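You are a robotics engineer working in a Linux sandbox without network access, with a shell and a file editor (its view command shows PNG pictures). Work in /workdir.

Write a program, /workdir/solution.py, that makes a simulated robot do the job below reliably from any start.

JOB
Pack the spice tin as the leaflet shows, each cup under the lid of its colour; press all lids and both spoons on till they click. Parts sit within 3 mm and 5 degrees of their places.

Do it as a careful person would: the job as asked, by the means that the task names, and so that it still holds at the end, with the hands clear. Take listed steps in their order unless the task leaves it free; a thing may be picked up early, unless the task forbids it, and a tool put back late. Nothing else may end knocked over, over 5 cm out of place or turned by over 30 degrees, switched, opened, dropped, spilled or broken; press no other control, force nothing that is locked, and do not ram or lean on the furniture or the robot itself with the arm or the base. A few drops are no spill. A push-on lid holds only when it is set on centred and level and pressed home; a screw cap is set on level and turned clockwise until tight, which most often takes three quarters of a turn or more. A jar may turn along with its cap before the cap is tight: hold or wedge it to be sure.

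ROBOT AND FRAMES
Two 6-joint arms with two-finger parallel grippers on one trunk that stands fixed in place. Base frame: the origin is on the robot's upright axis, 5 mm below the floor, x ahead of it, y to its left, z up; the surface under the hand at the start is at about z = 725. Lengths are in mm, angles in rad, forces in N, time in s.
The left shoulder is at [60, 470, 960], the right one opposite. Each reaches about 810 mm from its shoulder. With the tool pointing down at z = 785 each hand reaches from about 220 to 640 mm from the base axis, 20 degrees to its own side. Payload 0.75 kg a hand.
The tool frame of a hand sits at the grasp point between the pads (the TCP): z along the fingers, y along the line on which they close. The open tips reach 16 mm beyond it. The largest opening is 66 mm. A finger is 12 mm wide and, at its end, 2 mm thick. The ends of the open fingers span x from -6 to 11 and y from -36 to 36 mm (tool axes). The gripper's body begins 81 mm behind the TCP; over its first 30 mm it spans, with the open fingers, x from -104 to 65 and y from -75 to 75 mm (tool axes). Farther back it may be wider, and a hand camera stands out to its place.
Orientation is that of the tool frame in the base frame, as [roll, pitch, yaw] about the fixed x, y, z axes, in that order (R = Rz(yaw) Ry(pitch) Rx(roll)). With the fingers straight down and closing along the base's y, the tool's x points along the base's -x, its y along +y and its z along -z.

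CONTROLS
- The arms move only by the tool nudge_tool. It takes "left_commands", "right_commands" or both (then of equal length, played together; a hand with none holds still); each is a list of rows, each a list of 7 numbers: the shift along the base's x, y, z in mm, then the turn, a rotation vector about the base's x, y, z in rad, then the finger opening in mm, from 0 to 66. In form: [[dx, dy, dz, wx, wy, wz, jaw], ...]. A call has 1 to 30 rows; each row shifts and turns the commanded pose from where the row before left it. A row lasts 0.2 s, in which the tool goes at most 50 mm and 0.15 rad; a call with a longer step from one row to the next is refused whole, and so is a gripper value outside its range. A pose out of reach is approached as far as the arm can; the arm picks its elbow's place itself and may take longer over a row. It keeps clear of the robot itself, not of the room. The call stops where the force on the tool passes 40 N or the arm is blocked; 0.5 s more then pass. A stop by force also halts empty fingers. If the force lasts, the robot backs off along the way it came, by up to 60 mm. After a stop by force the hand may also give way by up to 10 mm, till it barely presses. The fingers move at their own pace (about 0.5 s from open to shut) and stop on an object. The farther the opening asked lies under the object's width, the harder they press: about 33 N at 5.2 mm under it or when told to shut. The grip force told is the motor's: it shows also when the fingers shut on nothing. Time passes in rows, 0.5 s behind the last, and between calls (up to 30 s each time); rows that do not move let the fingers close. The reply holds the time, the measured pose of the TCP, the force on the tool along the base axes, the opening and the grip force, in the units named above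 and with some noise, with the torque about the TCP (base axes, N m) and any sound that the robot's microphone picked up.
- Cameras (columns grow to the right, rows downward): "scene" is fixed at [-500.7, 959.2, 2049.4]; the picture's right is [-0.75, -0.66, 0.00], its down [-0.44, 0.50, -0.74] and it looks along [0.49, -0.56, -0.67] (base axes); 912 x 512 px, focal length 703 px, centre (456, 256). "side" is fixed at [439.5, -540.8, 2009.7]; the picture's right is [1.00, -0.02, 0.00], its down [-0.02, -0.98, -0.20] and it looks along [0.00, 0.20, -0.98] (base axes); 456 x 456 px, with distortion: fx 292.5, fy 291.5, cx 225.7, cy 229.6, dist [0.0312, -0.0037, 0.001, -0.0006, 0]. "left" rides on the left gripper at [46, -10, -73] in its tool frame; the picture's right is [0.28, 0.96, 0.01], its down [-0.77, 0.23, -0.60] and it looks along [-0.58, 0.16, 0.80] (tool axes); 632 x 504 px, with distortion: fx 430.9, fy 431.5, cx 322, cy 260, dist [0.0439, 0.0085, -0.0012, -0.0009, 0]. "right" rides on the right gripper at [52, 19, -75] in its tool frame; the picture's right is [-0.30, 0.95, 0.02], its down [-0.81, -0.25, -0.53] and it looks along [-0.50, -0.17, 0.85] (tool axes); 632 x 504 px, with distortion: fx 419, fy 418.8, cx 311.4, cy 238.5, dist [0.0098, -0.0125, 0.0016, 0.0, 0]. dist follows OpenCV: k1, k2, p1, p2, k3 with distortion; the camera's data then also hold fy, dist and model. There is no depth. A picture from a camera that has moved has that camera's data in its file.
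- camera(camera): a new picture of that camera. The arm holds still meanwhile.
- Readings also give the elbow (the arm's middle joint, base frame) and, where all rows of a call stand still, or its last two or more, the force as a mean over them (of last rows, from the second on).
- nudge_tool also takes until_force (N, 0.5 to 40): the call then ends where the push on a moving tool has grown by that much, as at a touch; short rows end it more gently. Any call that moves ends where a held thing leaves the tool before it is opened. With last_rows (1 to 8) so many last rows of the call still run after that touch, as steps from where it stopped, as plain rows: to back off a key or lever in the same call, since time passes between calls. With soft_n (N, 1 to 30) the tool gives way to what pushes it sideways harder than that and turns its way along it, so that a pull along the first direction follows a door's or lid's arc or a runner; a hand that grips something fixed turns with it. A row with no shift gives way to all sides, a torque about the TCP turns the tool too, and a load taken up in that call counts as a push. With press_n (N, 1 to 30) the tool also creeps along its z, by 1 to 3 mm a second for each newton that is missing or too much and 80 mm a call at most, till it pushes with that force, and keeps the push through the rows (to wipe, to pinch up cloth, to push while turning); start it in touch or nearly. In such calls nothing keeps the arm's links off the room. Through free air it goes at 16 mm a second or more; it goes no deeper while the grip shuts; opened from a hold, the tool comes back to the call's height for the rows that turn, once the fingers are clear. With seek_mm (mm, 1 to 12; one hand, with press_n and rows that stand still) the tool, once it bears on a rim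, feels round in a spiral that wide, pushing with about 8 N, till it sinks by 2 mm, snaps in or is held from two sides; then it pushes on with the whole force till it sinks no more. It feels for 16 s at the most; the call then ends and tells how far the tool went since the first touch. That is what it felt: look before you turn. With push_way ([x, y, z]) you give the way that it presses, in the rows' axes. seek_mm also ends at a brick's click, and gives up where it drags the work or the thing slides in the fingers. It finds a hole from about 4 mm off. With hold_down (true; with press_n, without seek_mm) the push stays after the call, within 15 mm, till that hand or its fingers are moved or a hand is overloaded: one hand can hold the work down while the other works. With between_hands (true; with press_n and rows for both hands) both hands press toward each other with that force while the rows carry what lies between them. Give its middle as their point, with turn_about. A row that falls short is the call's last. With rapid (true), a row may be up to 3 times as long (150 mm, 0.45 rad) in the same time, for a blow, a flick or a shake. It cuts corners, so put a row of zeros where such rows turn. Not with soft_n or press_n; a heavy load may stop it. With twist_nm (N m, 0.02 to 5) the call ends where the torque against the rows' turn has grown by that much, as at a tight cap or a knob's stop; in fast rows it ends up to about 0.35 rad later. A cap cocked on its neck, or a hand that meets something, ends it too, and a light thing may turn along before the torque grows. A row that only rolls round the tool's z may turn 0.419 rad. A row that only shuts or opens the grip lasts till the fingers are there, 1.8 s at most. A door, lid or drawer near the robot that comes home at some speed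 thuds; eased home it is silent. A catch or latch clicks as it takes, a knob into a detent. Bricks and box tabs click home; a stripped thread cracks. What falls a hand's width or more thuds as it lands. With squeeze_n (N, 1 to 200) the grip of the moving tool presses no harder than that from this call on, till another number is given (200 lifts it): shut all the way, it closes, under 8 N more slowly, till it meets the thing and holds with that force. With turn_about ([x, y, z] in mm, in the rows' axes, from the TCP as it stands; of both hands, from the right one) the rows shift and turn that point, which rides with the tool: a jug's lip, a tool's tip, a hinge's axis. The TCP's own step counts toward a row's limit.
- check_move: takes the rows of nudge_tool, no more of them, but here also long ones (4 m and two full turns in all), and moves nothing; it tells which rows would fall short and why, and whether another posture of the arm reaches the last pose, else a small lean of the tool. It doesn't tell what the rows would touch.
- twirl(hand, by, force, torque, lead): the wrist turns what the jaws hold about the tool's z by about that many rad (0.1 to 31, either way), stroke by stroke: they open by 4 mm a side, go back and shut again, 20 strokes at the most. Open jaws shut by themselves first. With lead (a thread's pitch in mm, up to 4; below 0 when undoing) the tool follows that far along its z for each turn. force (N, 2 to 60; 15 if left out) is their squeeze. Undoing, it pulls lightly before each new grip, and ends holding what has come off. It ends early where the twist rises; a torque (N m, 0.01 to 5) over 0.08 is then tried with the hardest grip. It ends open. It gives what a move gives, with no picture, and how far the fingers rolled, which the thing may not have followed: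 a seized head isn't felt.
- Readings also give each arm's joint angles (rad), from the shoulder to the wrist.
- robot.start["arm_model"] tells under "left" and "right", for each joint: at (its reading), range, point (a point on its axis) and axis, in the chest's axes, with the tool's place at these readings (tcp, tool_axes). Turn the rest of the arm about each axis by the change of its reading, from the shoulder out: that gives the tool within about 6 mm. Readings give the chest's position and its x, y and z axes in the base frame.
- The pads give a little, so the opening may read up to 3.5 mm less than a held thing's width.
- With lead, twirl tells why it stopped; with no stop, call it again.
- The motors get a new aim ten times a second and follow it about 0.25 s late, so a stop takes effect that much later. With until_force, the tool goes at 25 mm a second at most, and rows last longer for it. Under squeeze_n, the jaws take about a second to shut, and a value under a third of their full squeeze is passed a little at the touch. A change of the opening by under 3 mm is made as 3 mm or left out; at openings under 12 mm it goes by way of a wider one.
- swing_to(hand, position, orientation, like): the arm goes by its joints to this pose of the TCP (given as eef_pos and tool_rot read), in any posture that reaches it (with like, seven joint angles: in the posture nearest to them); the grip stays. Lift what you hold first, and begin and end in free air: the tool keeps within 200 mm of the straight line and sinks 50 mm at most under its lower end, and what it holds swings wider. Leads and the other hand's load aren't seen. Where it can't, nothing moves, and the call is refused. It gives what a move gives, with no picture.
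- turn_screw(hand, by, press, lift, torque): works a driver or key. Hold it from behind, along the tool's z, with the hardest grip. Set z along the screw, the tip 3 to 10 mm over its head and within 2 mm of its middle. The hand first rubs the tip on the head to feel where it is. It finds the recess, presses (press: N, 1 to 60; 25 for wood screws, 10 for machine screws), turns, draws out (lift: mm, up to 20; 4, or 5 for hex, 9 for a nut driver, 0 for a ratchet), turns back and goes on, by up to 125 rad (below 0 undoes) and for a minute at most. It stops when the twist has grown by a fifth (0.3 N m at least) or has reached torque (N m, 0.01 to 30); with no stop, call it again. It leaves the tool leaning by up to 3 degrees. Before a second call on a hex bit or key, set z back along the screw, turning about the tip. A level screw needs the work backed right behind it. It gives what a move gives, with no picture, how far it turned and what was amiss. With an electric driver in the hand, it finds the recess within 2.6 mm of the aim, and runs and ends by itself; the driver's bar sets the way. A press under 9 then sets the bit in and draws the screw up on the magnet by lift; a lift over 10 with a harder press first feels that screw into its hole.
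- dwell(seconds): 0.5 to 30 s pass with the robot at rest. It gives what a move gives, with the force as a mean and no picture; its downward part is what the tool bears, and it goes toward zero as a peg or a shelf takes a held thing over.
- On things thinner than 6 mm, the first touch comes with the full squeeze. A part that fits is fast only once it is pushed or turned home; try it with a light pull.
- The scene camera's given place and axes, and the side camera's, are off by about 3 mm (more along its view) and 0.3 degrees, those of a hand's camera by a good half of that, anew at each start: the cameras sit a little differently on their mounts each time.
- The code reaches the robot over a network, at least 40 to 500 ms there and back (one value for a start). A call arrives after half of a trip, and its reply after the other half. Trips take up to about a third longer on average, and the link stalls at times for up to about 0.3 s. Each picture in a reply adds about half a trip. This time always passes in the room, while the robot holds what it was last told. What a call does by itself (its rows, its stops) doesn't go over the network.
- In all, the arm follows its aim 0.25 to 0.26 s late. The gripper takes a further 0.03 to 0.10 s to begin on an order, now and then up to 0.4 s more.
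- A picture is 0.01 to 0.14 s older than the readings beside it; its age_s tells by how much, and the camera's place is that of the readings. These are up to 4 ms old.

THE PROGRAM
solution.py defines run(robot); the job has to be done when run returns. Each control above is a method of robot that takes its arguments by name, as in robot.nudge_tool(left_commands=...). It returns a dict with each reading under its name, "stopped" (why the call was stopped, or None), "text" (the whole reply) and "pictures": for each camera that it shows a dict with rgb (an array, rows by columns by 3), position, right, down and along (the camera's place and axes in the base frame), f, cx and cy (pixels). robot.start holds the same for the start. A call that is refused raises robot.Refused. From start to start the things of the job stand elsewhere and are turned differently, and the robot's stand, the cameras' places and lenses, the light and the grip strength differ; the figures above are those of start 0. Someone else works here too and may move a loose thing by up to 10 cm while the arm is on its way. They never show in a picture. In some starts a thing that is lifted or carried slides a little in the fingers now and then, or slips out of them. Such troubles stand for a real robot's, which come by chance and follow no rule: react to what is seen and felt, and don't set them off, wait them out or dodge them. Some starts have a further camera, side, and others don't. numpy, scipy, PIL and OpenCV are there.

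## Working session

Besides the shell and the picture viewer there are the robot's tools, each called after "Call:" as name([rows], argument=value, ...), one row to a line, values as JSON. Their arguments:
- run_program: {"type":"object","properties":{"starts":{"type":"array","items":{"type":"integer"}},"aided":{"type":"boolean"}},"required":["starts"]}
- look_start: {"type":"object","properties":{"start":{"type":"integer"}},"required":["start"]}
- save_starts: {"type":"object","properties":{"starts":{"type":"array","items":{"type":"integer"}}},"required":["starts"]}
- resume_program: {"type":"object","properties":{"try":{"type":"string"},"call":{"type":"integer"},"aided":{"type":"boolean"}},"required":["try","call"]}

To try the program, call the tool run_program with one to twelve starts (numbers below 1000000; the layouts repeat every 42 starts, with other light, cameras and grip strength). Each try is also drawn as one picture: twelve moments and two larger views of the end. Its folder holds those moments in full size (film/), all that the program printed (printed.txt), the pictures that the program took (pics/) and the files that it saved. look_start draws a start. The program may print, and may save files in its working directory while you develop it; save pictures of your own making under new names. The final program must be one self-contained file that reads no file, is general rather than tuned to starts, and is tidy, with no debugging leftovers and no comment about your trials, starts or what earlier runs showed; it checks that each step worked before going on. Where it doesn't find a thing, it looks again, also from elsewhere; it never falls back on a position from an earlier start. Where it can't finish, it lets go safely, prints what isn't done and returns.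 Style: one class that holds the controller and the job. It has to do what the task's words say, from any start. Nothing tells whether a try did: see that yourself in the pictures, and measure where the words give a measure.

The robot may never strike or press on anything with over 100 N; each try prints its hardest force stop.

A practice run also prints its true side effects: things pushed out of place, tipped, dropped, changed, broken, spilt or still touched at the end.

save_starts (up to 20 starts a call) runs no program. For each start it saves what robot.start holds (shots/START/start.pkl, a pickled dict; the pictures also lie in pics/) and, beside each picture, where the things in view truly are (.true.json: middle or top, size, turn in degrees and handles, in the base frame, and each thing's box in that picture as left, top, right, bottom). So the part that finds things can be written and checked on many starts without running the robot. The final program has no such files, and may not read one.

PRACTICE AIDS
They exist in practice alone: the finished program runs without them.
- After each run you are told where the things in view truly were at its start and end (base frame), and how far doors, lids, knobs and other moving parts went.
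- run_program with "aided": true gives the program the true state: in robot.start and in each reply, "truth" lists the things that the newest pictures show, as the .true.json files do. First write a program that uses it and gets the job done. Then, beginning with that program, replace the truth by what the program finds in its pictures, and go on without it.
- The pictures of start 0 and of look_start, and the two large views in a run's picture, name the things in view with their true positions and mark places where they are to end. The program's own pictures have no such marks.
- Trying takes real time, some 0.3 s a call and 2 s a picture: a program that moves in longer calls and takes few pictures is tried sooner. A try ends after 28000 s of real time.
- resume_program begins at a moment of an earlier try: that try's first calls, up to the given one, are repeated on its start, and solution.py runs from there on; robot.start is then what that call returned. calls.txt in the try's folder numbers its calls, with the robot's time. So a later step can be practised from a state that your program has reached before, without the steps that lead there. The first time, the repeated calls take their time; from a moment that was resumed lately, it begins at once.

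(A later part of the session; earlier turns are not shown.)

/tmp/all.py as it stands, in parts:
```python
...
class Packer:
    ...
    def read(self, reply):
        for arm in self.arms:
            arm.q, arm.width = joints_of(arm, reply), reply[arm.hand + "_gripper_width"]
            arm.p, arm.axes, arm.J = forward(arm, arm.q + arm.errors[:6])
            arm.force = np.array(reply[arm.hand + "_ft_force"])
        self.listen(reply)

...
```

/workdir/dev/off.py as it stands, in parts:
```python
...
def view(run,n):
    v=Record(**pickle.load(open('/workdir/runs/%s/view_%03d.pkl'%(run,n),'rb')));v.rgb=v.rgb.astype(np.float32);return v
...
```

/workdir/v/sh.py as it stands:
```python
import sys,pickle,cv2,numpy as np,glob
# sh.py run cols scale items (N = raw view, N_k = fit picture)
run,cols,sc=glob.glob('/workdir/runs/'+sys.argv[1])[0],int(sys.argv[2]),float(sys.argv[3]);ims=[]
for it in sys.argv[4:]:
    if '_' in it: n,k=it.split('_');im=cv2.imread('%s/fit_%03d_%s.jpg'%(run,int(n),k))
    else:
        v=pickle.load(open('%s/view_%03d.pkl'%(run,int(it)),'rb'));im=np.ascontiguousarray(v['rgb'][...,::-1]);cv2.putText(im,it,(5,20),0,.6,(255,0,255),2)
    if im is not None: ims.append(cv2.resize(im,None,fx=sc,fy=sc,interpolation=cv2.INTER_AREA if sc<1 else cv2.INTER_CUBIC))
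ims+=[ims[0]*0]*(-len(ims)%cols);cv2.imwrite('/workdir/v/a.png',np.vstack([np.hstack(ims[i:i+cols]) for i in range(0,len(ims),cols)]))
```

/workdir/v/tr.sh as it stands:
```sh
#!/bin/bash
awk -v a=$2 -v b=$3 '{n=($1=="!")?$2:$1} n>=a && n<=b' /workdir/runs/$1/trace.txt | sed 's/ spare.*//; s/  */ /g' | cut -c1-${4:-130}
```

Call:
run_program(starts=[27,18,26,23,14,30,35,5], aided=true)

```text
start 27: the program ran to its end; ended at 1308 s after 632 calls; force stops 0; side effects: none; picture: runs/050_start27/film.png
truly, at the start (base frame, mm): round spice tin middle [510.0, -111.0, 745.0], turned -175.0 degrees; salt cup middle [589.0, -425.0, 739.0], turned -111.0 degrees; turmeric cup middle [582.0, -261.0, 739.0], turned -107.0 degrees; mustard cup middle [576.0, -332.0, 739.0], turned -54.0 degrees; chilli cup middle [638.0, -293.0, 739.0], turned -122.0 degrees; cardamom cup middle [517.0, -282.0, 739.0], turned -62.0 degrees; masala cup middle [514.0, -374.0, 739.0], turned -163.0 degrees; cumin cup middle [637.0, -379.0, 739.0], turned -73.0 degrees; white cup lid middle [564.0, 404.0, 730.0], turned -66.0 degrees; yellow cup lid middle [515.0, 270.0, 730.0], turned 50.0 degrees; black cup lid middle [610.0, 345.0, 730.0], turned 147.0 degrees; red cup lid middle [479.0, 386.0, 730.0], turned 52.0 degrees; green cup lid middle [475.0, 324.0, 730.0], turned -76.0 degrees; orange cup lid middle [543.0, 337.0, 730.0], turned 128.0 degrees; brown cup lid middle [590.0, 285.0, 730.0], turned -163.0 degrees; glass tin lid middle [590.0, 153.0, 738.0], turned 169.0 degrees
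truly, at the end (base frame, mm): round spice tin middle [468.0, -77.0, 745.0], turned -178.0 degrees; salt cup middle [471.0, -76.0, 738.0], turned -67.0 degrees; turmeric cup middle [425.0, -103.0, 738.0], turned -92.0 degrees; mustard cup middle [468.0, -130.0, 738.0], turned 21.0 degrees; chilli cup middle [514.0, -103.0, 738.0], turned -152.0 degrees; cardamom cup middle [515.0, -51.0, 738.0], turned -52.0 degrees; masala cup middle [469.0, -24.0, 738.0], turned -89.0 degrees; cumin cup middle [422.0, -52.0, 738.0], turned -119.0 degrees; white cup lid middle [471.0, -76.0, 760.0], turned -115.0 degrees; yellow cup lid middle [425.0, -103.0, 760.0], turned 3.0 degrees; black cup lid middle [456.0, 130.0, 733.0], turned 130.0 degrees; red cup lid middle [479.0, 386.0, 730.0], turned 52.0 degrees; green cup lid middle [475.0, 324.0, 730.0], turned -76.0 degrees; orange cup lid middle [543.0, 337.0, 730.0], turned 128.0 degrees; brown cup lid middle [590.0, 285.0, 730.0], turned -163.0 degrees; glass tin lid middle [590.0, 153.0, 738.0], turned 169.0 degrees
66 survey size 0.951 [ 515.2 -105.6  714.6] [583, 733]
  seek 76 80 tin [ 4.9 -9.   0.4]
  seek 90 94 tin [ 3.6 -6.  -0.3]
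127 wh r0/18 ; 160 ye r0/12 1.7; 199 bl r0/6 2.3; 228 re r1/36 2.3;   ! 238 {'stopped': 'stopped in row 8 (right hand): the held thing left the tool; the commanded pose is now the measured one'}

 T 238 right arm was stopped: stopped in row 8 (right hand): the held thi
  seek 244 248 green cup [-0.9 -0.5  3.8]
248 gr r1/36 >; 277 gr r1/36 2.3; 311 or r1/36 2.3; 343 br r1/24 1.9; 362 wh l7/0 >; 402 wh r3/48 3.2; 421 ye l7/0 >; 455 ye r3/48 3.2;   ! 467 {'stopped': 'stopped in row 11 (left hand): the held thing left the tool; the commanded pose is now the measured one'}

 T 467 left arm was stopped: stopped in row 11 (left hand): the held thin
  seek 474 493 black lid [0. 0. 0.]
493 bl l7/12 >; 
 T 493 black lid was not found
  seek 497 516 black lid [0. 0. 0.]
516 bl r6/54 >; 
 T 516 black lid was not found
  seek 520 539 black lid [0. 0. 0.]
539 bl r6/54 >; 
 T 539 black lid was not found
  seek 543 562 black lid [0. 0. 0.]
562 bl r6/54 >; 
 T 562 black lid was not found
  seek 566 585 black lid [0. 0. 0.]
585 bl r6/54 >; 
 T 585 black lid was not found
  seek 589 608 black lid [0. 0. 0.]
608 bl r6/54 >; 
 T 608 black lid was not found
  seek 612 631 black lid [0. 0. 0.]
631 bl r6/54 >; 
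 T 631 black lid was not found
Stopped because the black lid was not found. Not packed: black lid, red lid, green lid, orange lid, brown lid, glass lid, first spoon, second spoon.
END 632 1307.7

start 18: the program ran to its end; ended at 1804 s after 955 calls; force stops 0; side effects: none; picture: runs/050_start18/film.png
truly, at the start (base frame, mm): round spice tin middle [494.0, -105.0, 757.0], turned -98.0 degrees; salt cup middle [541.0, -315.0, 750.0], turned -172.0 degrees; turmeric cup middle [448.0, -363.0, 750.0], turned 134.0 degrees; mustard cup middle [498.0, -410.0, 750.0], turned -81.0 degrees; chilli cup middle [381.0, -311.0, 750.0], turned -55.0 degrees; cardamom cup middle [446.0, -457.0, 750.0], turned -84.0 degrees; masala cup middle [458.0, -285.0, 750.0], turned -64.0 degrees; cumin cup middle [373.0, -411.0, 750.0], turned -150.0 degrees; white cup lid middle [425.0, 336.0, 741.0], turned -120.0 degrees; yellow cup lid middle [457.0, 275.0, 741.0], turned 155.0 degrees; black cup lid middle [501.0, 350.0, 741.0], turned -30.0 degrees; red cup lid middle [452.0, 402.0, 741.0], turned -47.0 degrees; green cup lid middle [347.0, 335.0, 741.0], turned -147.0 degrees; orange cup lid middle [368.0, 398.0, 741.0], turned 121.0 degrees; brown cup lid middle [393.0, 254.0, 741.0], turned -24.0 degrees; glass tin lid middle [470.0, 125.0, 750.0], turned -46.0 degrees
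truly, at the end (base frame, mm): round spice tin middle [383.0, -105.0, 757.0], turned -99.0 degrees; salt cup middle [384.0, -105.0, 750.0], turned -142.0 degrees; turmeric cup middle [433.0, -75.0, 750.0], turned 148.0 degrees; mustard cup middle [383.0, -46.0, 750.0], turned 9.0 degrees; chilli cup middle [333.0, -77.0, 750.0], turned -100.0 degrees; cardamom cup middle [335.0, -135.0, 750.0], turned -54.0 degrees; masala cup middle [384.0, -163.0, 750.0], turned -3.0 degrees; cumin cup middle [435.0, -132.0, 750.0], turned 166.0 degrees; white cup lid middle [384.0, -105.0, 773.0], turned 135.0 degrees; yellow cup lid middle [433.0, -75.0, 773.0], turned 168.0 degrees; black cup lid middle [383.0, -46.0, 773.0], turned -75.0 degrees; red cup lid middle [333.0, -77.0, 773.0], turned -63.0 degrees; green cup lid middle [335.0, -135.0, 773.0], turned 107.0 degrees; orange cup lid middle [384.0, -163.0, 773.0], turned 150.0 degrees; brown cup lid middle [435.0, -132.0, 773.0], turned -7.0 degrees; glass tin lid middle [501.0, 131.0, 755.0], turned -48.0 degrees
66 survey size 1.046 [ 493.7 -104.1  729.1] [567, 719]
  seek 76 80 tin [ 8.7 -3.   0.7]
  seek 90 94 tin [7.3 0.5 0.2]
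123 wh r0/0 ; 152 ye r0/6 1.4; 
 T 165 tin is not where it was
190 bl r1/24 1.4; 219 re r0/12 1.4; 248 gr r0/18 1.3; 276 or r0/18 1.5; 310 br r1/12 1.5; 343 wh l4/48 1.2; 377 ye l4/48 1.4; 419 bl l2/30 1.8; 458 re l2/30 1.7; 
 T 486 green lid caught on an edge
510 gr l4/48 2.3; 522 or l10/48 >; 
 T 522 fingers missed the orange lid
  seek 525 529 orange lid [ 35.9 -73.1  -0.8]
529 or l10/48 >; 
 T 529 orange lid was moved
547 or l10/48 >; 581 or r2/30 2.2; 600 br l10/48 >; 608 br r2/30 >; 
 T 608 fingers did not get down to the brown lid
638 br r2/30 1.8; or1.5 638-667 tidy 1.7 1.2

 T 681 glass lid cannot be set down as it is held

 T 685 glass lid cannot be set down as it is held

 T 689 glass lid cannot be set down as it is held
  seek 703 708 glass lid [0.4 0.7 3.7]
708 gl l3/48 >; 
 T 722 glass lid cannot be set down as it is held

 T 726 glass lid cannot be set down as it is held

 T 730 glass lid cannot be set down as it is held
  seek 744 749 glass lid [ 0.4  0.7 -0.6]
749 gl l3/48 >; 
 T 763 glass lid cannot be set down as it is held

 T 767 glass lid cannot be set down as it is held

 T 771 glass lid cannot be set down as it is held
  seek 785 790 glass lid [ 0.3  0.6 -0.8]
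790 gl l3/48 >; 
 T 804 glass lid cannot be set down as it is held

 T 808 glass lid cannot be set down as it is held

 T 812 glass lid cannot be set down as it is held
  seek 826 831 glass lid [ 0.6  0.5 -1. ]
831 gl l3/48 >; 
 T 845 glass lid cannot be set down as it is held

 T 849 glass lid cannot be set down as it is held

 T 853 glass lid cannot be set down as it is held
  seek 867 872 glass lid [ 0.3  0.2 -0.7]
872 gl l3/48 >; 
 T 886 glass lid cannot be set down as it is held

 T 890 glass lid cannot be set down as it is held

 T 894 glass lid cannot be set down as it is held
  seek 908 913 glass lid [ 0.3  0.2 -0.5]
913 gl l3/48 >; 
 T 927 glass lid cannot be set down as it is held

 T 931 glass lid cannot be set down as it is held

 T 935 glass lid cannot be set down as it is held
  seek 949 954 glass lid [ 0.2  0.2 -1.3]
954 gl l3/48 >; Stopped because the glass lid cannot be set down as it is held. Not packed: glass lid, first spoon, second spoon.
END 955 1804.0

start 26: the program ran to its end; ended at 1589 s after 987 calls; force stops 0; side effects: none; picture: runs/050_start26/film.png
truly, at the start (base frame, mm): round spice tin middle [468.0, -157.0, 760.0], turned -93.0 degrees; salt cup middle [412.0, -449.0, 752.0], turned 29.0 degrees; turmeric cup middle [348.0, -334.0, 752.0], turned 73.0 degrees; mustard cup middle [424.0, -305.0, 752.0], turned 22.0 degrees; chilli cup middle [406.0, -376.0, 752.0], turned -155.0 degrees; cardamom cup middle [330.0, -405.0, 752.0], turned -132.0 degrees; masala cup middle [483.0, -447.0, 752.0], turned -42.0 degrees; cumin cup middle [479.0, -370.0, 752.0], turned -24.0 degrees; white cup lid middle [624.0, 350.0, 743.0], turned -33.0 degrees; yellow cup lid middle [503.0, 239.0, 743.0], turned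 -9.0 degrees; black cup lid middle [555.0, 374.0, 743.0], turned -91.0 degrees; red cup lid middle [571.0, 292.0, 743.0], turned -107.0 degrees; green cup lid middle [586.0, 217.0, 743.0], turned 158.0 degrees; orange cup lid middle [653.0, 274.0, 743.0], turned -31.0 degrees; brown cup lid middle [505.0, 316.0, 743.0], turned 81.0 degrees; glass tin lid middle [528.0, 60.0, 752.0], turned 120.0 degrees
truly, at the end (base frame, mm): round spice tin middle [469.0, -156.0, 760.0], turned -93.0 degrees; salt cup middle [468.0, -156.0, 752.0], turned 74.0 degrees; turmeric cup middle [411.0, -141.0, 752.0], turned 26.0 degrees; mustard cup middle [427.0, -198.0, 752.0], turned 54.0 degrees; chilli cup middle [486.0, -213.0, 752.0], turned -65.0 degrees; cardamom cup middle [527.0, -172.0, 752.0], turned -100.0 degrees; masala cup middle [513.0, -113.0, 752.0], turned 16.0 degrees; cumin cup middle [453.0, -98.0, 752.0], turned 67.0 degrees; white cup lid middle [468.0, -156.0, 776.0], turned -90.0 degrees; yellow cup lid middle [411.0, -141.0, 776.0], turned -60.0 degrees; black cup lid middle [427.0, -198.0, 776.0], turned -163.0 degrees; red cup lid middle [486.0, -213.0, 776.0], turned 174.0 degrees; green cup lid middle [527.0, -172.0, 776.0], turned 102.0 degrees; orange cup lid middle [513.0, -113.0, 776.0], turned -91.0 degrees; brown cup lid middle [453.0, -98.0, 776.0], turned 24.0 degrees; glass tin lid middle [469.0, -156.0, 799.0], turned 166.0 degrees
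66 survey size 1.080 [ 462.6 -155.9  726.5] [510, 744]
95 wh r0/0 ; 124 ye r0/0 1.4; 157 bl r0/6 1.5; 166 re r0/6 >; 
 T 166 fingers did not get down to the red cup
  seek 169 173 red cup [12.2 62.5 -0.9]
173 re r0/6 >; 
 T 173 red cup was moved
202 re r0/6 1.5; 231 gr r1/18 1.6; 269 or r1/24 1.5; 298 br r1/12 1.5; 317 wh l5/24 >; 349 wh r1/0 1.5; 368 ye l5/24 >; 402 ye r1/0 1.5; 421 bl l5/24 >; 453 bl r1/0 1.3; 472 re l5/24 >; 502 re r1/0 1.7; 521 gr l5/24 >; 550 gr r1/6 1.3; 569 or l6/36 >; 
 T 589 orange lid caught on an edge

 T 605 orange lid caught on an edge

 T 631 orange lid did not click
  seek 644 648 orange lid [ 0.8  0.6 -0.2]
648 or r1/12 >; 693 or r1/12 4.5; 712 br l5/24 >; 745 br r1/0 4.5; wh4.8 wh4.7 ye2.7 bl2.4 wh1.9 745-852 tidy 1.3 1.5
881 gl r24/66 [ 0.  0. 51.]; 900 fi l7/24 >; 947 fi r2/0 ok; 986 se r3/42 ok; END 987 1589.2

start 23: the program ran to its end; ended at 1393 s after 797 calls; force stops 0; side effects: none; picture: runs/050_start23/film.png
truly, at the start (base frame, mm): round spice tin middle [551.0, -38.0, 754.0], turned -115.0 degrees; salt cup middle [557.0, -320.0, 747.0], turned 60.0 degrees; turmeric cup middle [414.0, -298.0, 747.0], turned -161.0 degrees; mustard cup middle [577.0, -244.0, 747.0], turned 125.0 degrees; chilli cup middle [508.0, -268.0, 747.0], turned 131.0 degrees; cardamom cup middle [496.0, -184.0, 747.0], turned 64.0 degrees; masala cup middle [490.0, -351.0, 747.0], turned 47.0 degrees; cumin cup middle [448.0, -229.0, 747.0], turned 114.0 degrees; white cup lid middle [503.0, 351.0, 739.0], turned -61.0 degrees; yellow cup lid middle [546.0, 400.0, 739.0], turned -54.0 degrees; black cup lid middle [470.0, 406.0, 739.0], turned -116.0 degrees; red cup lid middle [585.0, 333.0, 739.0], turned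 138.0 degrees; green cup lid middle [500.0, 465.0, 739.0], turned 79.0 degrees; orange cup lid middle [579.0, 465.0, 739.0], turned 76.0 degrees; brown cup lid middle [611.0, 394.0, 739.0], turned 126.0 degrees; glass tin lid middle [568.0, 199.0, 747.0], turned 145.0 degrees
truly, at the end (base frame, mm): round spice tin middle [440.0, -24.0, 754.0], turned -122.0 degrees; salt cup middle [441.0, -23.0, 747.0], turned 91.0 degrees; turmeric cup middle [403.0, -60.0, 747.0], turned -145.0 degrees; mustard cup middle [453.0, -74.0, 747.0], turned -160.0 degrees; chilli cup middle [492.0, -39.0, 747.0], turned 86.0 degrees; cardamom cup middle [479.0, 13.0, 747.0], turned 78.0 degrees; masala cup middle [427.0, 28.0, 747.0], turned 77.0 degrees; cumin cup middle [390.0, -10.0, 747.0], turned 71.0 degrees; white cup lid middle [441.0, -23.0, 768.0], turned -136.0 degrees; yellow cup lid middle [403.0, -60.0, 768.0], turned -80.0 degrees; black cup lid middle [453.0, -74.0, 768.0], turned 136.0 degrees; red cup lid middle [492.0, -39.0, 768.0], turned 79.0 degrees; green cup lid middle [479.0, 13.0, 768.0], turned 63.0 degrees; orange cup lid middle [427.0, 28.0, 768.0], turned 31.0 degrees; brown cup lid middle [390.0, -10.0, 768.0], turned 70.0 degrees; glass tin lid middle [440.0, -24.0, 788.0], turned 44.0 degrees
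66 survey size 0.951 [546.8 -33.  726.2] [654, 699]
  seek 76 80 tin [ 7.8 -4.2  0.1]
  seek 90 94 tin [ 5.4 -6.6  0.9]
  seek 105 110 tin [0.3 0.3 0.3]
138 wh r0/18 ; 171 ye r0/0 2.2; 204 bl r0/12 2.2; 233 re r2/42 2.2; 267 gr r2/42 2.1; 295 or r2/42 2.0; 323 br r1/18 2.0; 362 wh l2/36 2.0; 390 ye l2/36 2.0; 
 T 419 black lid could not be lined up

 T 423 black lid cannot be set down as it is held

 T 427 black lid cannot be set down as it is held
  seek 441 446 black lid [-0.5 -0.4 -0.3]
446 bl l5/48 >; 455 bl l5/48 >; 
 T 455 fingers did not get down to the black lid
486 bl l5/48 2.3; 
 T 506 red lid caught on an edge
526 re l4/48 1.5; 567 gr l2/30 1.4; 596 or l1/12 2.0; 634 br l1/18 2.0; bl1.7 wh1.7 or1.6 634-683 tidy 1.4 1.1
714 gl l1/36 [ 0.  0. 46.]; 755 fi l3/30 ok; 796 se l3/24 ok; END 797 1392.5

start 14: the program ran to its end; ended at 1492 s after 857 calls; force stops 0; side effects: none; picture: runs/050_start14/film.png
truly, at the start (base frame, mm): round spice tin middle [505.0, -150.0, 742.0], turned -112.0 degrees; salt cup middle [357.0, -417.0, 735.0], turned 45.0 degrees; turmeric cup middle [508.0, -369.0, 735.0], turned 143.0 degrees; mustard cup middle [413.0, -478.0, 735.0], turned -102.0 degrees; chilli cup middle [463.0, -311.0, 735.0], turned 99.0 degrees; cardamom cup middle [434.0, -383.0, 735.0], turned 167.0 degrees; masala cup middle [382.0, -322.0, 735.0], turned -157.0 degrees; cumin cup middle [495.0, -456.0, 735.0], turned -94.0 degrees; white cup lid middle [516.0, 211.0, 727.0], turned -114.0 degrees; yellow cup lid middle [539.0, 347.0, 727.0], turned -118.0 degrees; black cup lid middle [498.0, 297.0, 727.0], turned 43.0 degrees; red cup lid middle [576.0, 256.0, 727.0], turned 173.0 degrees; green cup lid middle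 [595.0, 190.0, 727.0], turned 165.0 degrees; orange cup lid middle [604.0, 328.0, 727.0], turned -3.0 degrees; brown cup lid middle [641.0, 238.0, 727.0], turned -116.0 degrees; glass tin lid middle [522.0, 62.0, 735.0], turned -36.0 degrees
truly, at the end (base frame, mm): round spice tin middle [506.0, -149.0, 742.0], turned -112.0 degrees; salt cup middle [507.0, -149.0, 735.0], turned 60.0 degrees; turmeric cup middle [455.0, -135.0, 735.0], turned 113.0 degrees; mustard cup middle [469.0, -187.0, 735.0], turned -57.0 degrees; chilli cup middle [521.0, -201.0, 735.0], turned -171.0 degrees; cardamom cup middle [560.0, -162.0, 735.0], turned 154.0 degrees; masala cup middle [545.0, -110.0, 735.0], turned -172.0 degrees; cumin cup middle [493.0, -96.0, 735.0], turned 11.0 degrees; white cup lid middle [507.0, -149.0, 757.0], turned -171.0 degrees; yellow cup lid middle [455.0, -135.0, 757.0], turned -178.0 degrees; black cup lid middle [469.0, -187.0, 757.0], turned -32.0 degrees; red cup lid middle [521.0, -201.0, 757.0], turned 100.0 degrees; green cup lid middle [560.0, -162.0, 757.0], turned 105.0 degrees; orange cup lid middle [545.0, -110.0, 757.0], turned -77.0 degrees; brown cup lid middle [493.0, -96.0, 757.0], turned -177.0 degrees; glass tin lid middle [506.0, -149.0, 778.0], turned -15.0 degrees
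66 survey size 0.978 [ 502.7 -145.3  714. ] [548, 757]
95 wh r0/6 ; 124 ye r0/0 1.0; 158 bl r0/12 1.0; 187 re r0/12 1.4; 198 gr r1/24 >; 
 T 198 fingers missed the green cup
  seek 201 205 green cup [76.7 38.9  0.4]
205 gr r1/24 >; 
 T 205 green cup was moved
234 gr r1/24 1.6; 268 or r1/30 1.3; 301 br r1/24 1.4; 320 wh l6/24 >; 347 wh r1/6 2.0; 366 ye l6/24 >; 400 ye r1/0 2.6; 419 bl l6/24 >; 449 bl r1/0 2.7; 468 re l6/24 >; 498 re r1/0 2.6; 517 gr l6/24 >; 553 gr r1/18 2.1; 572 or l6/24 >; 607 or r2/30 1.7; 626 br l6/36 >; 657 br r1/12 1.6; bl1.5 bl1.6 657-701 tidy 1.6 1.3
732 gl r25/66 [ 0.  0. 46.]; 751 se l16/23 >; 790 se r3/0 ok; 809 fi l10/36 >; 
 T 831 first spoon caught on an edge
856 fi r4/30 ok; END 857 1492.3

start 30: the program ran to its end; ended at 1450 s after 841 calls; force stops 0; side effects: none; picture: runs/050_start30/film.png
truly, at the start (base frame, mm): round spice tin middle [471.0, 71.0, 746.0], turned -73.0 degrees; salt cup middle [532.0, -232.0, 739.0], turned -98.0 degrees; turmeric cup middle [443.0, -90.0, 739.0], turned -88.0 degrees; mustard cup middle [462.0, -217.0, 739.0], turned -66.0 degrees; chilli cup middle [599.0, -206.0, 739.0], turned -31.0 degrees; cardamom cup middle [578.0, -117.0, 739.0], turned -35.0 degrees; masala cup middle [531.0, -167.0, 739.0], turned 102.0 degrees; cumin cup middle [512.0, -90.0, 739.0], turned -18.0 degrees; white cup lid middle [301.0, 390.0, 731.0], turned -92.0 degrees; yellow cup lid middle [401.0, 492.0, 731.0], turned 143.0 degrees; black cup lid middle [357.0, 538.0, 731.0], turned 175.0 degrees; red cup lid middle [299.0, 512.0, 731.0], turned -4.0 degrees; green cup lid middle [264.0, 458.0, 731.0], turned -125.0 degrees; orange cup lid middle [344.0, 472.0, 731.0], turned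 37.0 degrees; brown cup lid middle [413.0, 427.0, 731.0], turned -11.0 degrees; glass tin lid middle [427.0, 278.0, 739.0], turned -177.0 degrees
truly, at the end (base frame, mm): round spice tin middle [448.0, 93.0, 746.0], turned -74.0 degrees; salt cup middle [449.0, 93.0, 739.0], turned -10.0 degrees; turmeric cup middle [448.0, 147.0, 739.0], turned -59.0 degrees; mustard cup middle [403.0, 122.0, 739.0], turned 22.0 degrees; chilli cup middle [401.0, 67.0, 739.0], turned -34.0 degrees; cardamom cup middle [448.0, 40.0, 739.0], turned 24.0 degrees; masala cup middle [494.0, 66.0, 739.0], turned 161.0 degrees; cumin cup middle [495.0, 119.0, 739.0], turned 72.0 degrees; white cup lid middle [449.0, 93.0, 761.0], turned -122.0 degrees; yellow cup lid middle [448.0, 147.0, 761.0], turned 97.0 degrees; black cup lid middle [403.0, 122.0, 761.0], turned 116.0 degrees; red cup lid middle [401.0, 67.0, 761.0], turned -63.0 degrees; green cup lid middle [448.0, 40.0, 761.0], turned 55.0 degrees; orange cup lid middle [494.0, 66.0, 761.0], turned -84.0 degrees; brown cup lid middle [495.0, 119.0, 761.0], turned -56.0 degrees; glass tin lid middle [448.0, 93.0, 781.0], turned 89.0 degrees
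66 survey size 0.965 [467.   76.3 719.4] [681, 566]
  seek 77 81 tin [ 0.9 -1.7  1. ]
100 wh r4/6 >; 130 wh l0/6 ; 149 ye r4/6 >; 184 ye l0/6 0.7; 203 bl r4/6 >; 233 bl l0/6 0.7; 267 re r2/36 1.7; 298 gr r3/42 1.7; 317 or r5/12 >;   seek 328 332 tin [-7.9 -3.9  1.6]
  seek 342 346 tin [-4.8 -3.2  1.2]
380 or l1/24 2.7; 399 br r5/24 >; 429 br l1/12 2.7; 460 wh l1/0 2.7; 489 ye l1/0 2.7; 526 bl l1/0 2.1; 561 re l1/6 2.6; 600 gr l2/18 2.6; 630 or l2/18 1.2; 658 br l1/6 1.9; 
 T 671 fingers did not get down to the green lid
gr1.6 gr1.9 bl1.7 658-734 tidy 1.2 1.5
767 gl l0/0 [ 0.  0. 46.]; 803 fi l2/0 ok; 840 se l3/18 ok; END 841 1449.9

start 35: the program ran to its end; ended at 1234 s after 758 calls; force stops 0; side effects: none; picture: runs/050_start35/film.png
truly, at the start (base frame, mm): round spice tin middle [346.0, -61.0, 754.0], turned 167.0 degrees; salt cup middle [428.0, -335.0, 748.0], turned 54.0 degrees; turmeric cup middle [303.0, -365.0, 748.0], turned 18.0 degrees; mustard cup middle [374.0, -386.0, 748.0], turned 109.0 degrees; chilli cup middle [429.0, -222.0, 748.0], turned 92.0 degrees; cardamom cup middle [366.0, -318.0, 748.0], turned 86.0 degrees; masala cup middle [360.0, -224.0, 748.0], turned 10.0 degrees; cumin cup middle [293.0, -292.0, 748.0], turned 163.0 degrees; white cup lid middle [315.0, 426.0, 739.0], turned -94.0 degrees; yellow cup lid middle [417.0, 298.0, 739.0], turned 69.0 degrees; black cup lid middle [387.0, 419.0, 739.0], turned 107.0 degrees; red cup lid middle [299.0, 361.0, 739.0], turned 74.0 degrees; green cup lid middle [429.0, 362.0, 739.0], turned 80.0 degrees; orange cup lid middle [359.0, 348.0, 739.0], turned -54.0 degrees; brown cup lid middle [339.0, 288.0, 739.0], turned 155.0 degrees; glass tin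 lid middle [388.0, 162.0, 747.0], turned -13.0 degrees
truly, at the end (base frame, mm): round spice tin middle [333.0, -37.0, 754.0], turned 167.0 degrees; salt cup middle [333.0, -37.0, 748.0], turned 99.0 degrees; turmeric cup middle [281.0, -48.0, 748.0], turned 5.0 degrees; mustard cup middle [316.0, -87.0, 748.0], turned 170.0 degrees; chilli cup middle [369.0, -78.0, 748.0], turned -163.0 degrees; cardamom cup middle [386.0, -27.0, 748.0], turned 71.0 degrees; masala cup middle [350.0, 14.0, 748.0], turned 39.0 degrees; cumin cup middle [296.0, 3.0, 748.0], turned -92.0 degrees; white cup lid middle [333.0, -37.0, 769.0], turned 145.0 degrees; yellow cup lid middle [281.0, -48.0, 769.0], turned 42.0 degrees; black cup lid middle [316.0, -87.0, 769.0], turned 124.0 degrees; red cup lid middle [369.0, -78.0, 769.0], turned 119.0 degrees; green cup lid middle [386.0, -27.0, 769.0], turned 39.0 degrees; orange cup lid middle [350.0, 14.0, 769.0], turned -102.0 degrees; brown cup lid middle [296.0, 3.0, 769.0], turned 127.0 degrees; glass tin lid middle [333.0, -37.0, 790.0], turned 12.0 degrees
66 survey size 0.977 [346.4 -58.7 725.4] [501, 601]
  seek 76 80 tin [ 4.8 -2.1  0.7]
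109 wh r0/0 ; 138 ye r0/0 2.2; 167 bl r0/12 2.4; 200 re r0/12 2.4; 229 gr r1/6 2.6; 258 or r0/12 2.2; 287 br r0/6 2.2; 315 wh l1/12 2.2; 352 ye l1/12 1.9; 387 bl l2/30 1.9; 417 re l3/36 1.9; 450 gr l1/18 1.9; 490 or l1/0 1.3; 523 br l1/0 1.3; ye1.9 bl1.8 or1.6 or2.0 or2.2 523-622 tidy 2.5 1.5
652 gl l0/18 [ 0.  0. 47.]; 670 fi l13/42 >; 703 fi l2/6 ok; 722 se l10/44 >; 757 se l2/18 ok; END 758 1233.6

start 5: the program ran to its end; ended at 1606 s after 843 calls; force stops 1, the hardest at 40 N; side effects: none; picture: runs/050_start5/film.png
truly, at the start (base frame, mm): round spice tin middle [438.0, 24.0, 738.0], turned -93.0 degrees; salt cup middle [473.0, -275.0, 732.0], turned 171.0 degrees; turmeric cup middle [342.0, -227.0, 732.0], turned 164.0 degrees; mustard cup middle [360.0, -310.0, 732.0], turned -41.0 degrees; chilli cup middle [384.0, -162.0, 732.0], turned -48.0 degrees; cardamom cup middle [423.0, -331.0, 732.0], turned 30.0 degrees; masala cup middle [477.0, -168.0, 732.0], turned 102.0 degrees; cumin cup middle [407.0, -243.0, 732.0], turned -4.0 degrees; white cup lid middle [452.0, 446.0, 723.0], turned -55.0 degrees; yellow cup lid middle [439.0, 383.0, 723.0], turned 125.0 degrees; black cup lid middle [317.0, 444.0, 723.0], turned 69.0 degrees; red cup lid middle [448.0, 518.0, 723.0], turned 1.0 degrees; green cup lid middle [395.0, 457.0, 723.0], turned -53.0 degrees; orange cup lid middle [379.0, 396.0, 723.0], turned 176.0 degrees; brown cup lid middle [359.0, 503.0, 723.0], turned 171.0 degrees; glass tin lid middle [438.0, 258.0, 731.0], turned 58.0 degrees
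truly, at the end (base frame, mm): round spice tin middle [364.0, -16.0, 738.0], turned -92.0 degrees; salt cup middle [363.0, -14.0, 731.0], turned -159.0 degrees; turmeric cup middle [312.0, -15.0, 731.0], turned 118.0 degrees; mustard cup middle [336.0, -59.0, 731.0], turned -13.0 degrees; chilli cup middle [389.0, -59.0, 731.0], turned 25.0 degrees; cardamom cup middle [415.0, -16.0, 731.0], turned 15.0 degrees; masala cup middle [390.0, 29.0, 731.0], turned 132.0 degrees; cumin cup middle [339.0, 31.0, 731.0], turned 85.0 degrees; white cup lid middle [363.0, -14.0, 752.0], turned -112.0 degrees; yellow cup lid middle [312.0, -15.0, 752.0], turned 78.0 degrees; black cup lid middle [336.0, -59.0, 752.0], turned -78.0 degrees; red cup lid middle [389.0, -59.0, 752.0], turned -115.0 degrees; green cup lid middle [415.0, -16.0, 752.0], turned -171.0 degrees; orange cup lid middle [390.0, 29.0, 752.0], turned 132.0 degrees; brown cup lid middle [339.0, 31.0, 752.0], turned 109.0 degrees; glass tin lid middle [364.0, -16.0, 772.0], turned -1.0 degrees
66 survey size 0.931 [428.6  26.  709.3] [617, 577]
  seek 76 80 tin [3.7 0.4 0.8]
114 wh r0/0 ; 153 ye r0/0 2.0; 190 bl r0/6 2.0; 228 re r0/6 2.0; 262 gr r1/18 2.0; 296 or r0/24 1.4; 325 br r1/18 1.9; 365 wh l1/12 1.9; 400 ye l1/0 1.4; 
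 T 426 black lid caught on an edge
451 bl l2/24 2.2;   ! 496 {'stopped': 'stopped in row 2 (left hand): the force on the tool passed its limit at 40 N (the readings are from after the stop); the commanded pose is now the measured one'}

 T 496 left arm was stopped: stopped in row 2 (left hand): the force on t

 T 496 red lid did not click

 T 500 red lid cannot be set down as it is held

 T 504 red lid cannot be set down as it is held
  seek 518 523 red lid [-0.   0.  -0.2]
523 re l2/30 >; 556 re l2/30 1.3; 583 gr l2/24 2.2; 619 or l1/6 2.2; 651 br l1/0 1.9; or2.0 gr2.0 re1.5 651-708 tidy 1.6 1.2
740 gl l0/12 [ 0.  0. 44.]; 783 se l4/12 ok; 802 fi l7/6 >; 842 fi l3/18 ok; END 843 1606.0
```

```bash
cd /workdir && bash v/tr.sh 050_start18 667 690 130 | grep -v '^[0-9].*GUIDE'; bash v/tr.sh 050_start23 398 428 130 | grep -E 'HOLD|TROU|GUIDE|SEE';  bash v/tr.sh 050_start5 458 505 130 | grep -E 'HOLD|TROU|GUIDE|SEE|PRESS'; python v/sh.py 050_start27 3 0.9 477 479 482 484 491 493; ls runs/050_start27/view_4[6-9]* | xargs -n1 basename | tr '\n' ' '
```

```text
 667 SEE [ 382.9 -103.7 728.5] head 31.4 ti ti wh ye bl re gr or br [0.8 1.1 0.6 0.7 1.2 0.9 0.9]
 667 TRANSFER glass lid
668 1171.6 r goal [ 330.1 -339.4 1085. ] miss [-0.1 0.2 1. ] [ 0.9 -6.2 1.6] F [12.2 6.4 4.3] w 65.9
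669 1177.4 l goal [418.4 75.8 885.5] miss [-0.7 -2.2 -1.2] [-2.3 5.8 2.7] F [-5.3 5.2 3.6] w 65.9
672 1182.0 l goal [467.4 124.3 795.4] miss [-1.1 -0.2 0.6] [-3.5 4.2 4.3] F [ 1.5 -2.4 4.9] w 37.0
673 1183.6 l goal [467.5 124.4 790.4] miss [-1.1 1.1 -2.3] [ 4.3 5.8 -1.3] F [-12.5 14.2 4.7] w 37.0
674 1184.9 l goal [467.5 124.3 786.5] miss [-0.5 0.1 -0.7] [-1. -0.8 1.1] F [-13.3 16.3 3.6] w 37.0
676 1187.8 l goal [467.6 124.2 770. ] miss [-1.1 1.8 -1. ] [3.9 1.9 2.8] F [-12.8 15. 5.6] w 37.0
 676 GUIDE [-1.2 1.9 -1. ] to [0] calls 4
678 1191.6 l goal [466.6 125.8 860.8] miss [-1. 0.6 -5.8] [1.7 6.4 7.4] F [-1.1 1.4 -9.9] w 24.2
 679 HOLD glass lid w 24.2 [ 0.1 -0.5 -0.3] [18.8 -4.6 -4.3]
680 1197.7 l goal [322. -62.2 860.8] miss [-0. -0.5 1. ] [-3.6 1.4 0. ] F [ 8.5 -15.3 -6.5] w 24.1
 681 HOLD glass lid w 24.1 [-3.4 0.7 1.4] [ -29.5 -141.9 -6.6]
 681 SEE [ 383.2 -104.5 728.8] head 31.4 ti ti wh ye re gr [1.2 0.8 0.5 0.3 1.6 0.8 0.9]
 681 TROUBLE put the glass lid cannot be set down as it is held
682 1199.7 l goal [322. -62.7 860.3] miss [-0.5 -0.3 -0.4] [-0.6 -1.7 -1.6] F [-1.3 2.2 2.3] w 24.1
 683 HOLD glass lid w 24.1 [-0. -0.1 0. ] [-2. 0.3 -2.9]
684 1201.3 l goal [340.1 -39.4 860.3] miss [-0.8 0.8 0.5] [-0.9 3.4 1.8] F [ 10.2 -20.3 -6.1] w 24.1
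 685 HOLD glass lid w 24.1 [-0. -0. -0.] [-0.4 -0.1 -0.5]
 685 SEE [ 383.2 -104.9 729. ] head 31.3 ti ti ye bl re gr [1.2 0.7 1.5 0.3 1.6 0.8 0.9]
 685 TROUBLE put the glass lid cannot be set down as it is held
686 1203.3 l goal [339.2 -38.5 860.4] miss [ 0.1 0.6 -0.9] [ 0.3 -2. -1. ] F [ 0.8 0.8 -4.9] w 24.1
 687 HOLD glass lid w 24.1 [-0. -0. 0.] [ 0. -0.4 -0.2]
688 1205.2 l goal [320.1 -69.3 860.3] miss [-0.6 2. -3.2] [ 7.8 2.4 -2.6] F [-7.7 20.2 -1.9] w 24.1
 689 HOLD glass lid w 24.1 [ 0. 0. -0.] [-0.1 0.6 -0. ]
 689 SEE [ 383.1 -104.8 728.9] head 31.4 ti ti wh ye bl re gr [1.1 0.8 1.3 0.3 1.5 0.8 0.9]
 689 TROUBLE put the glass lid cannot be set down as it is held
690 1207.6 l goal [319.5 -67.3 848.3] miss [ 0.4 -1.8 2.5] [-7.5 -3. -0.9] F [ 1.7 -4.7 3.9] w 24.1
 398 GUIDE [-0.3 -1. -0.4] to [0] calls 4
 401 HOLD black lid w 11.0 [-1. -0.3 -0.3] [ -8.4 -41.6 2.5]
 403 HOLD black lid w 11.0 [ 0.4 -0.1 0. ] [-0.2 19.9 0.1]
 403 SEE [434.4 -19. 726.2] head 223.4 ti bl re [1.5 1. 0.3 0.6 1.7 1. 0.6]
 405 GUIDE [ 0.6 0.5 17.3] to [16.2] calls 1
 409 GUIDE [ 0.8 -0.2 2.5] to [2] calls 4
 412 GUIDE [ 1.1 -0.6 10. ] to [2] calls 2
 414 GUIDE [ 0.7 -0.9 13.1] to [2] calls 1
 418 GUIDE [ 1. -0.4 7.9] to [2] calls 3
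 419 TROUBLE put the black lid could not be lined up
 421 HOLD black lid w 10.9 [-2.2 -0.1 0.8] [ 15.4 -173.2 -2.6]
 423 HOLD black lid w 10.9 [-0.1 -0.1 0.1] [-3.5 -2. 0.6]
 423 SEE [434.5 -19.4 726.3] head 223.4 ti wh bl re gr [1.4 1. 0.3 0.6 1.7 1. 0.6]
 423 TROUBLE put the black lid cannot be set down as it is held
 425 HOLD black lid w 10.9 [-0. -0. -0.] [ 3.9 -0.2 -0.7]
 427 HOLD black lid w 10.9 [ 0.2 0.1 -0.2] [ 3.6 5.7 -0.7]
 427 SEE [434.2 -19.3 726. ] head 223.6 ti ye bl re [1.4 0.6 0.1 0.5 1.9 0.8 0.4]
 427 TROUBLE put the black lid cannot be set down as it is held
 460 GUIDE [-0.5 1. 0.2] to [0] calls 4
 463 HOLD red lid w 10.7 [-0.9 -0.7 0.4] [-4.6 -2. 0.9]
 465 HOLD red lid w 10.7 [-0.1 0. 0.1] [-3.5 -5.1 0.7]
 465 SEE [353.7 -13.8 709.1] head 178.6 ti re gr [1.3 0.2 0.9 0.6 0.7 0.2 1.1]
 467 GUIDE [ 2.1 -3. 20.6] to [16.1] calls 1
 469 GUIDE [ 0.5 -1.5 11. ] to [2] calls 2
 474 GUIDE [-0.3 -1. 4.5] to [2] calls 4
 477 GUIDE [-0.7 2.1 2.3] to [2] calls 2
 482 GUIDE [-0.5 0.9 1.3] to [2] calls 4
 483 GUIDE [-0.3 0.2 2.9] to [1.] calls 1
 483 PRESS0 [-0.3 0.2 2.9] F [-25.3 0.2 8.5]
 484 PRESS [-0.2 0.1 2.8] F [-19.9 -0. 8.1] 10.7 None
 485 PRESS [-0.1 -0.1 2.5] F [ 5.3 -0.7 11.4] 10.7 None
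 486 PRESS [-0.2 0. 2.4] F [-9. -0.2 12.2] 10.7 None
 487 PRESS [-0.4 0.2 1.7] F [-10.7 -0.8 14. ] 10.7 None
 488 PRESS [-0.3 0.1 1.4] F [-11.3 -0.1 16.7] 10.7 None
 489 PRESS [-0.2 0.2 1.3] F [ 4.6 -0.9 18.1] 10.7 None
 490 PRESS [-0.3 0.2 1.2] F [-2.4 -0.4 21.1] 10.7 None
 491 PRESS [-0.4 0.2 0.1] F [ 9.6 -0.3 22.4] 10.7 None
 492 PRESS [-0.5 0.5 -0.6] F [-3.4 -1.2 24.7] 10.7 None
 493 PRESS [-0.6 0.5 -0.7] F [13.6 0.1 27.2] 10.7 None
 494 PRESS [-0.7 0.8 -0.8] F [-15.3 -0.4 28.8] 10.7 None
 495 PRESS [-0.7 0.8 -1. ] F [-1.4 -0.9 30.8] 10.7 None
 496 PRESS [0. 1.2 0.1] F [-8.6 0.2 3.6] 10.7 None
 496 TROUBLE _press the left arm was stopped: stopped in row 2 (left hand): the force on the tool passed its limit at 40 N (the re
 496 TROUBLE put the red lid did not click
 498 HOLD red lid w 10.7 [-3.8 0.1 -0.7] [ -2.4 -227.9 0.2]
 500 HOLD red lid w 10.7 [-0.7 0.1 -0.7] [ -5.1 -59.2 0.1]
 500 SEE [354.2 -13.1 708.6] head 178.5 ti re gr [1.3 0.1 0.7 2.9 0.7 0.2 1.2]
 500 TROUBLE put the red lid cannot be set down as it is held
 502 HOLD red lid w 10.7 [ 0.1 -0. -0.1] [-2.4 -0.9 0. ]
 504 HOLD red lid w 10.7 [-0.1 0.1 0.2] [ 4.4 0.3 -0. ]
 504 SEE [353.6 -12.9 709.1] head 178.7 ti bl re gr [1.3 0.2 0.7 3.1 0.8 0.3 1.1]
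 504 TROUBLE put the red lid cannot be set down as it is held
view_472.pkl view_474.pkl view_477.pkl view_479.pkl view_482.pkl view_484.pkl view_486.pkl view_488.pkl view_491.pkl view_493.pkl view_497.pkl 
```

View /workdir/v/a.png

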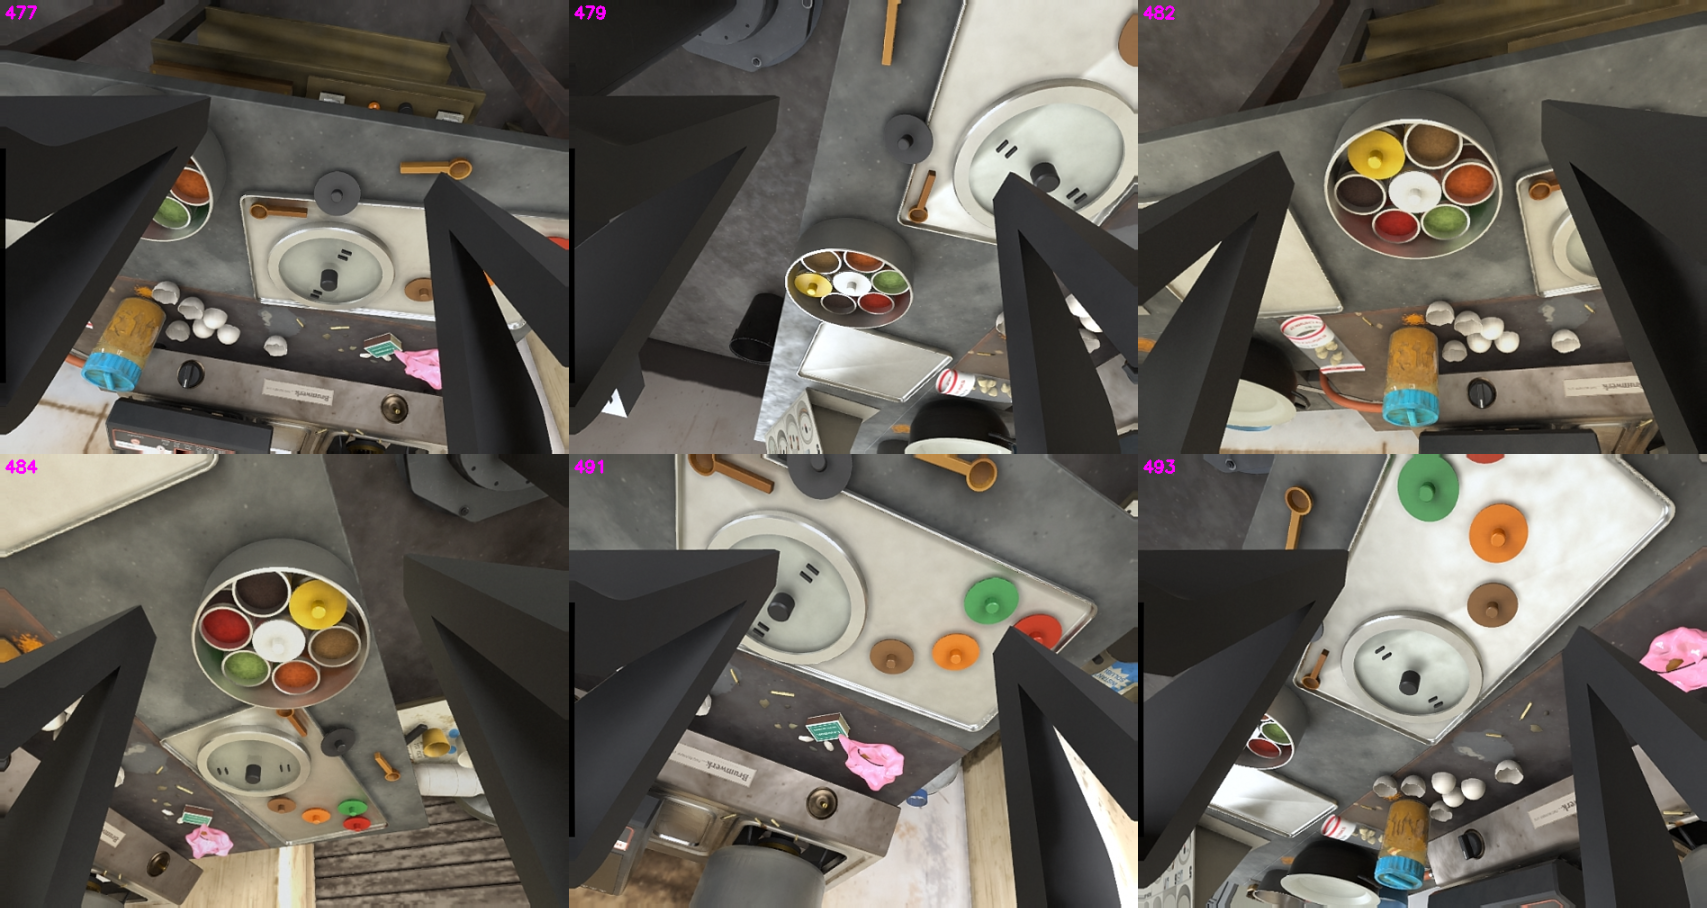

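```bash
cd /workdir && grep -c "left the tool" runs/04[69]_*/printed.txt runs/050_*/printed.txt | grep -v ':0'; grep HOLD runs/050_start18/trace.txt | grep glass | sed 's/  */ /g' | awk '{print}' | sed -n '7,22p'; python v/sh.py 050_start18 2 0.9 671 679 681 683; cat > v/q7.py <<'E'
exec(open('/workdir/dev/off.py').read())
for n in (671,679,681):
    v=view('050_start18',n);print(v.p,v.q,v.axes[:,2])
E
python v/q7.py
```

```text
runs/046_start19/printed.txt:1
runs/046_start24/printed.txt:1
runs/050_start27/printed.txt:2
 692 HOLD glass lid w 24.2 [-2.8 -0.7 0.8] [ 35.1 -116.8 10.1]
 720 HOLD glass lid w 24.4 [ 2.6 -0.9 -1.5] [ 33.9 -44.5 -11.6]
 722 HOLD glass lid w 24.1 [-2. 0.8 0.8] [-26.1 -98.5 21.6]
 724 HOLD glass lid w 24.1 [ 0. 0. -0.] [-0. 0.1 0.6]
 726 HOLD glass lid w 24.1 [ 0. 0. -0.] [-0.3 -0.1 -0.5]
 728 HOLD glass lid w 24.1 [ 0. 0. -0.] [-0.2 0. -0. ]
 730 HOLD glass lid w 24.1 [-0. -0. 0.] [-0.3 0.1 0.1]
 733 HOLD glass lid w 24.2 [-2.5 -0.2 0.8] [ 17.1 -110.9 10.4]
 761 HOLD glass lid w 24.4 [ 2.8 -0.9 -1.4] [ 34.1 -47. -9.1]
 763 HOLD glass lid w 24.1 [-2.1 0.8 0.8] [ -31.1 -100.2 12.8]
 765 HOLD glass lid w 24.1 [ 0. 0. -0.] [ 1. -0.3 2.2]
 767 HOLD glass lid w 24.1 [-0. 0. 0.] [ 2.8 -0. 8.4]
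 769 HOLD glass lid w 24.1 [-0. -0. -0.] [-0.2 0.2 0.1]
 771 HOLD glass lid w 24.1 [-0. -0. -0.] [-0.1 0. -0.2]
 774 HOLD glass lid w 24.1 [-0.2 0. 0.1] [ 1.1 -8.1 -0.3]
 802 HOLD glass lid w 24.4 [ 2.7 -0.6 -1.3] [ 26.1 -45. -9.1]
[417.64  73.57 883.36] [ 1.01  0.79  1.02 -0.47  1.45  1.87] [ 0.32  0.32 -0.89]
[465.14 126.47 854.73] [ 0.88  0.78  1.13 -0.49  1.32  1.8 ] [ 0.31  0.34 -0.89]
[322.13 -62.47 862.02] [ 1.14  0.65  1.35 -0.09  0.65  0.16] [ 0.24 -0.4  -0.89]
```

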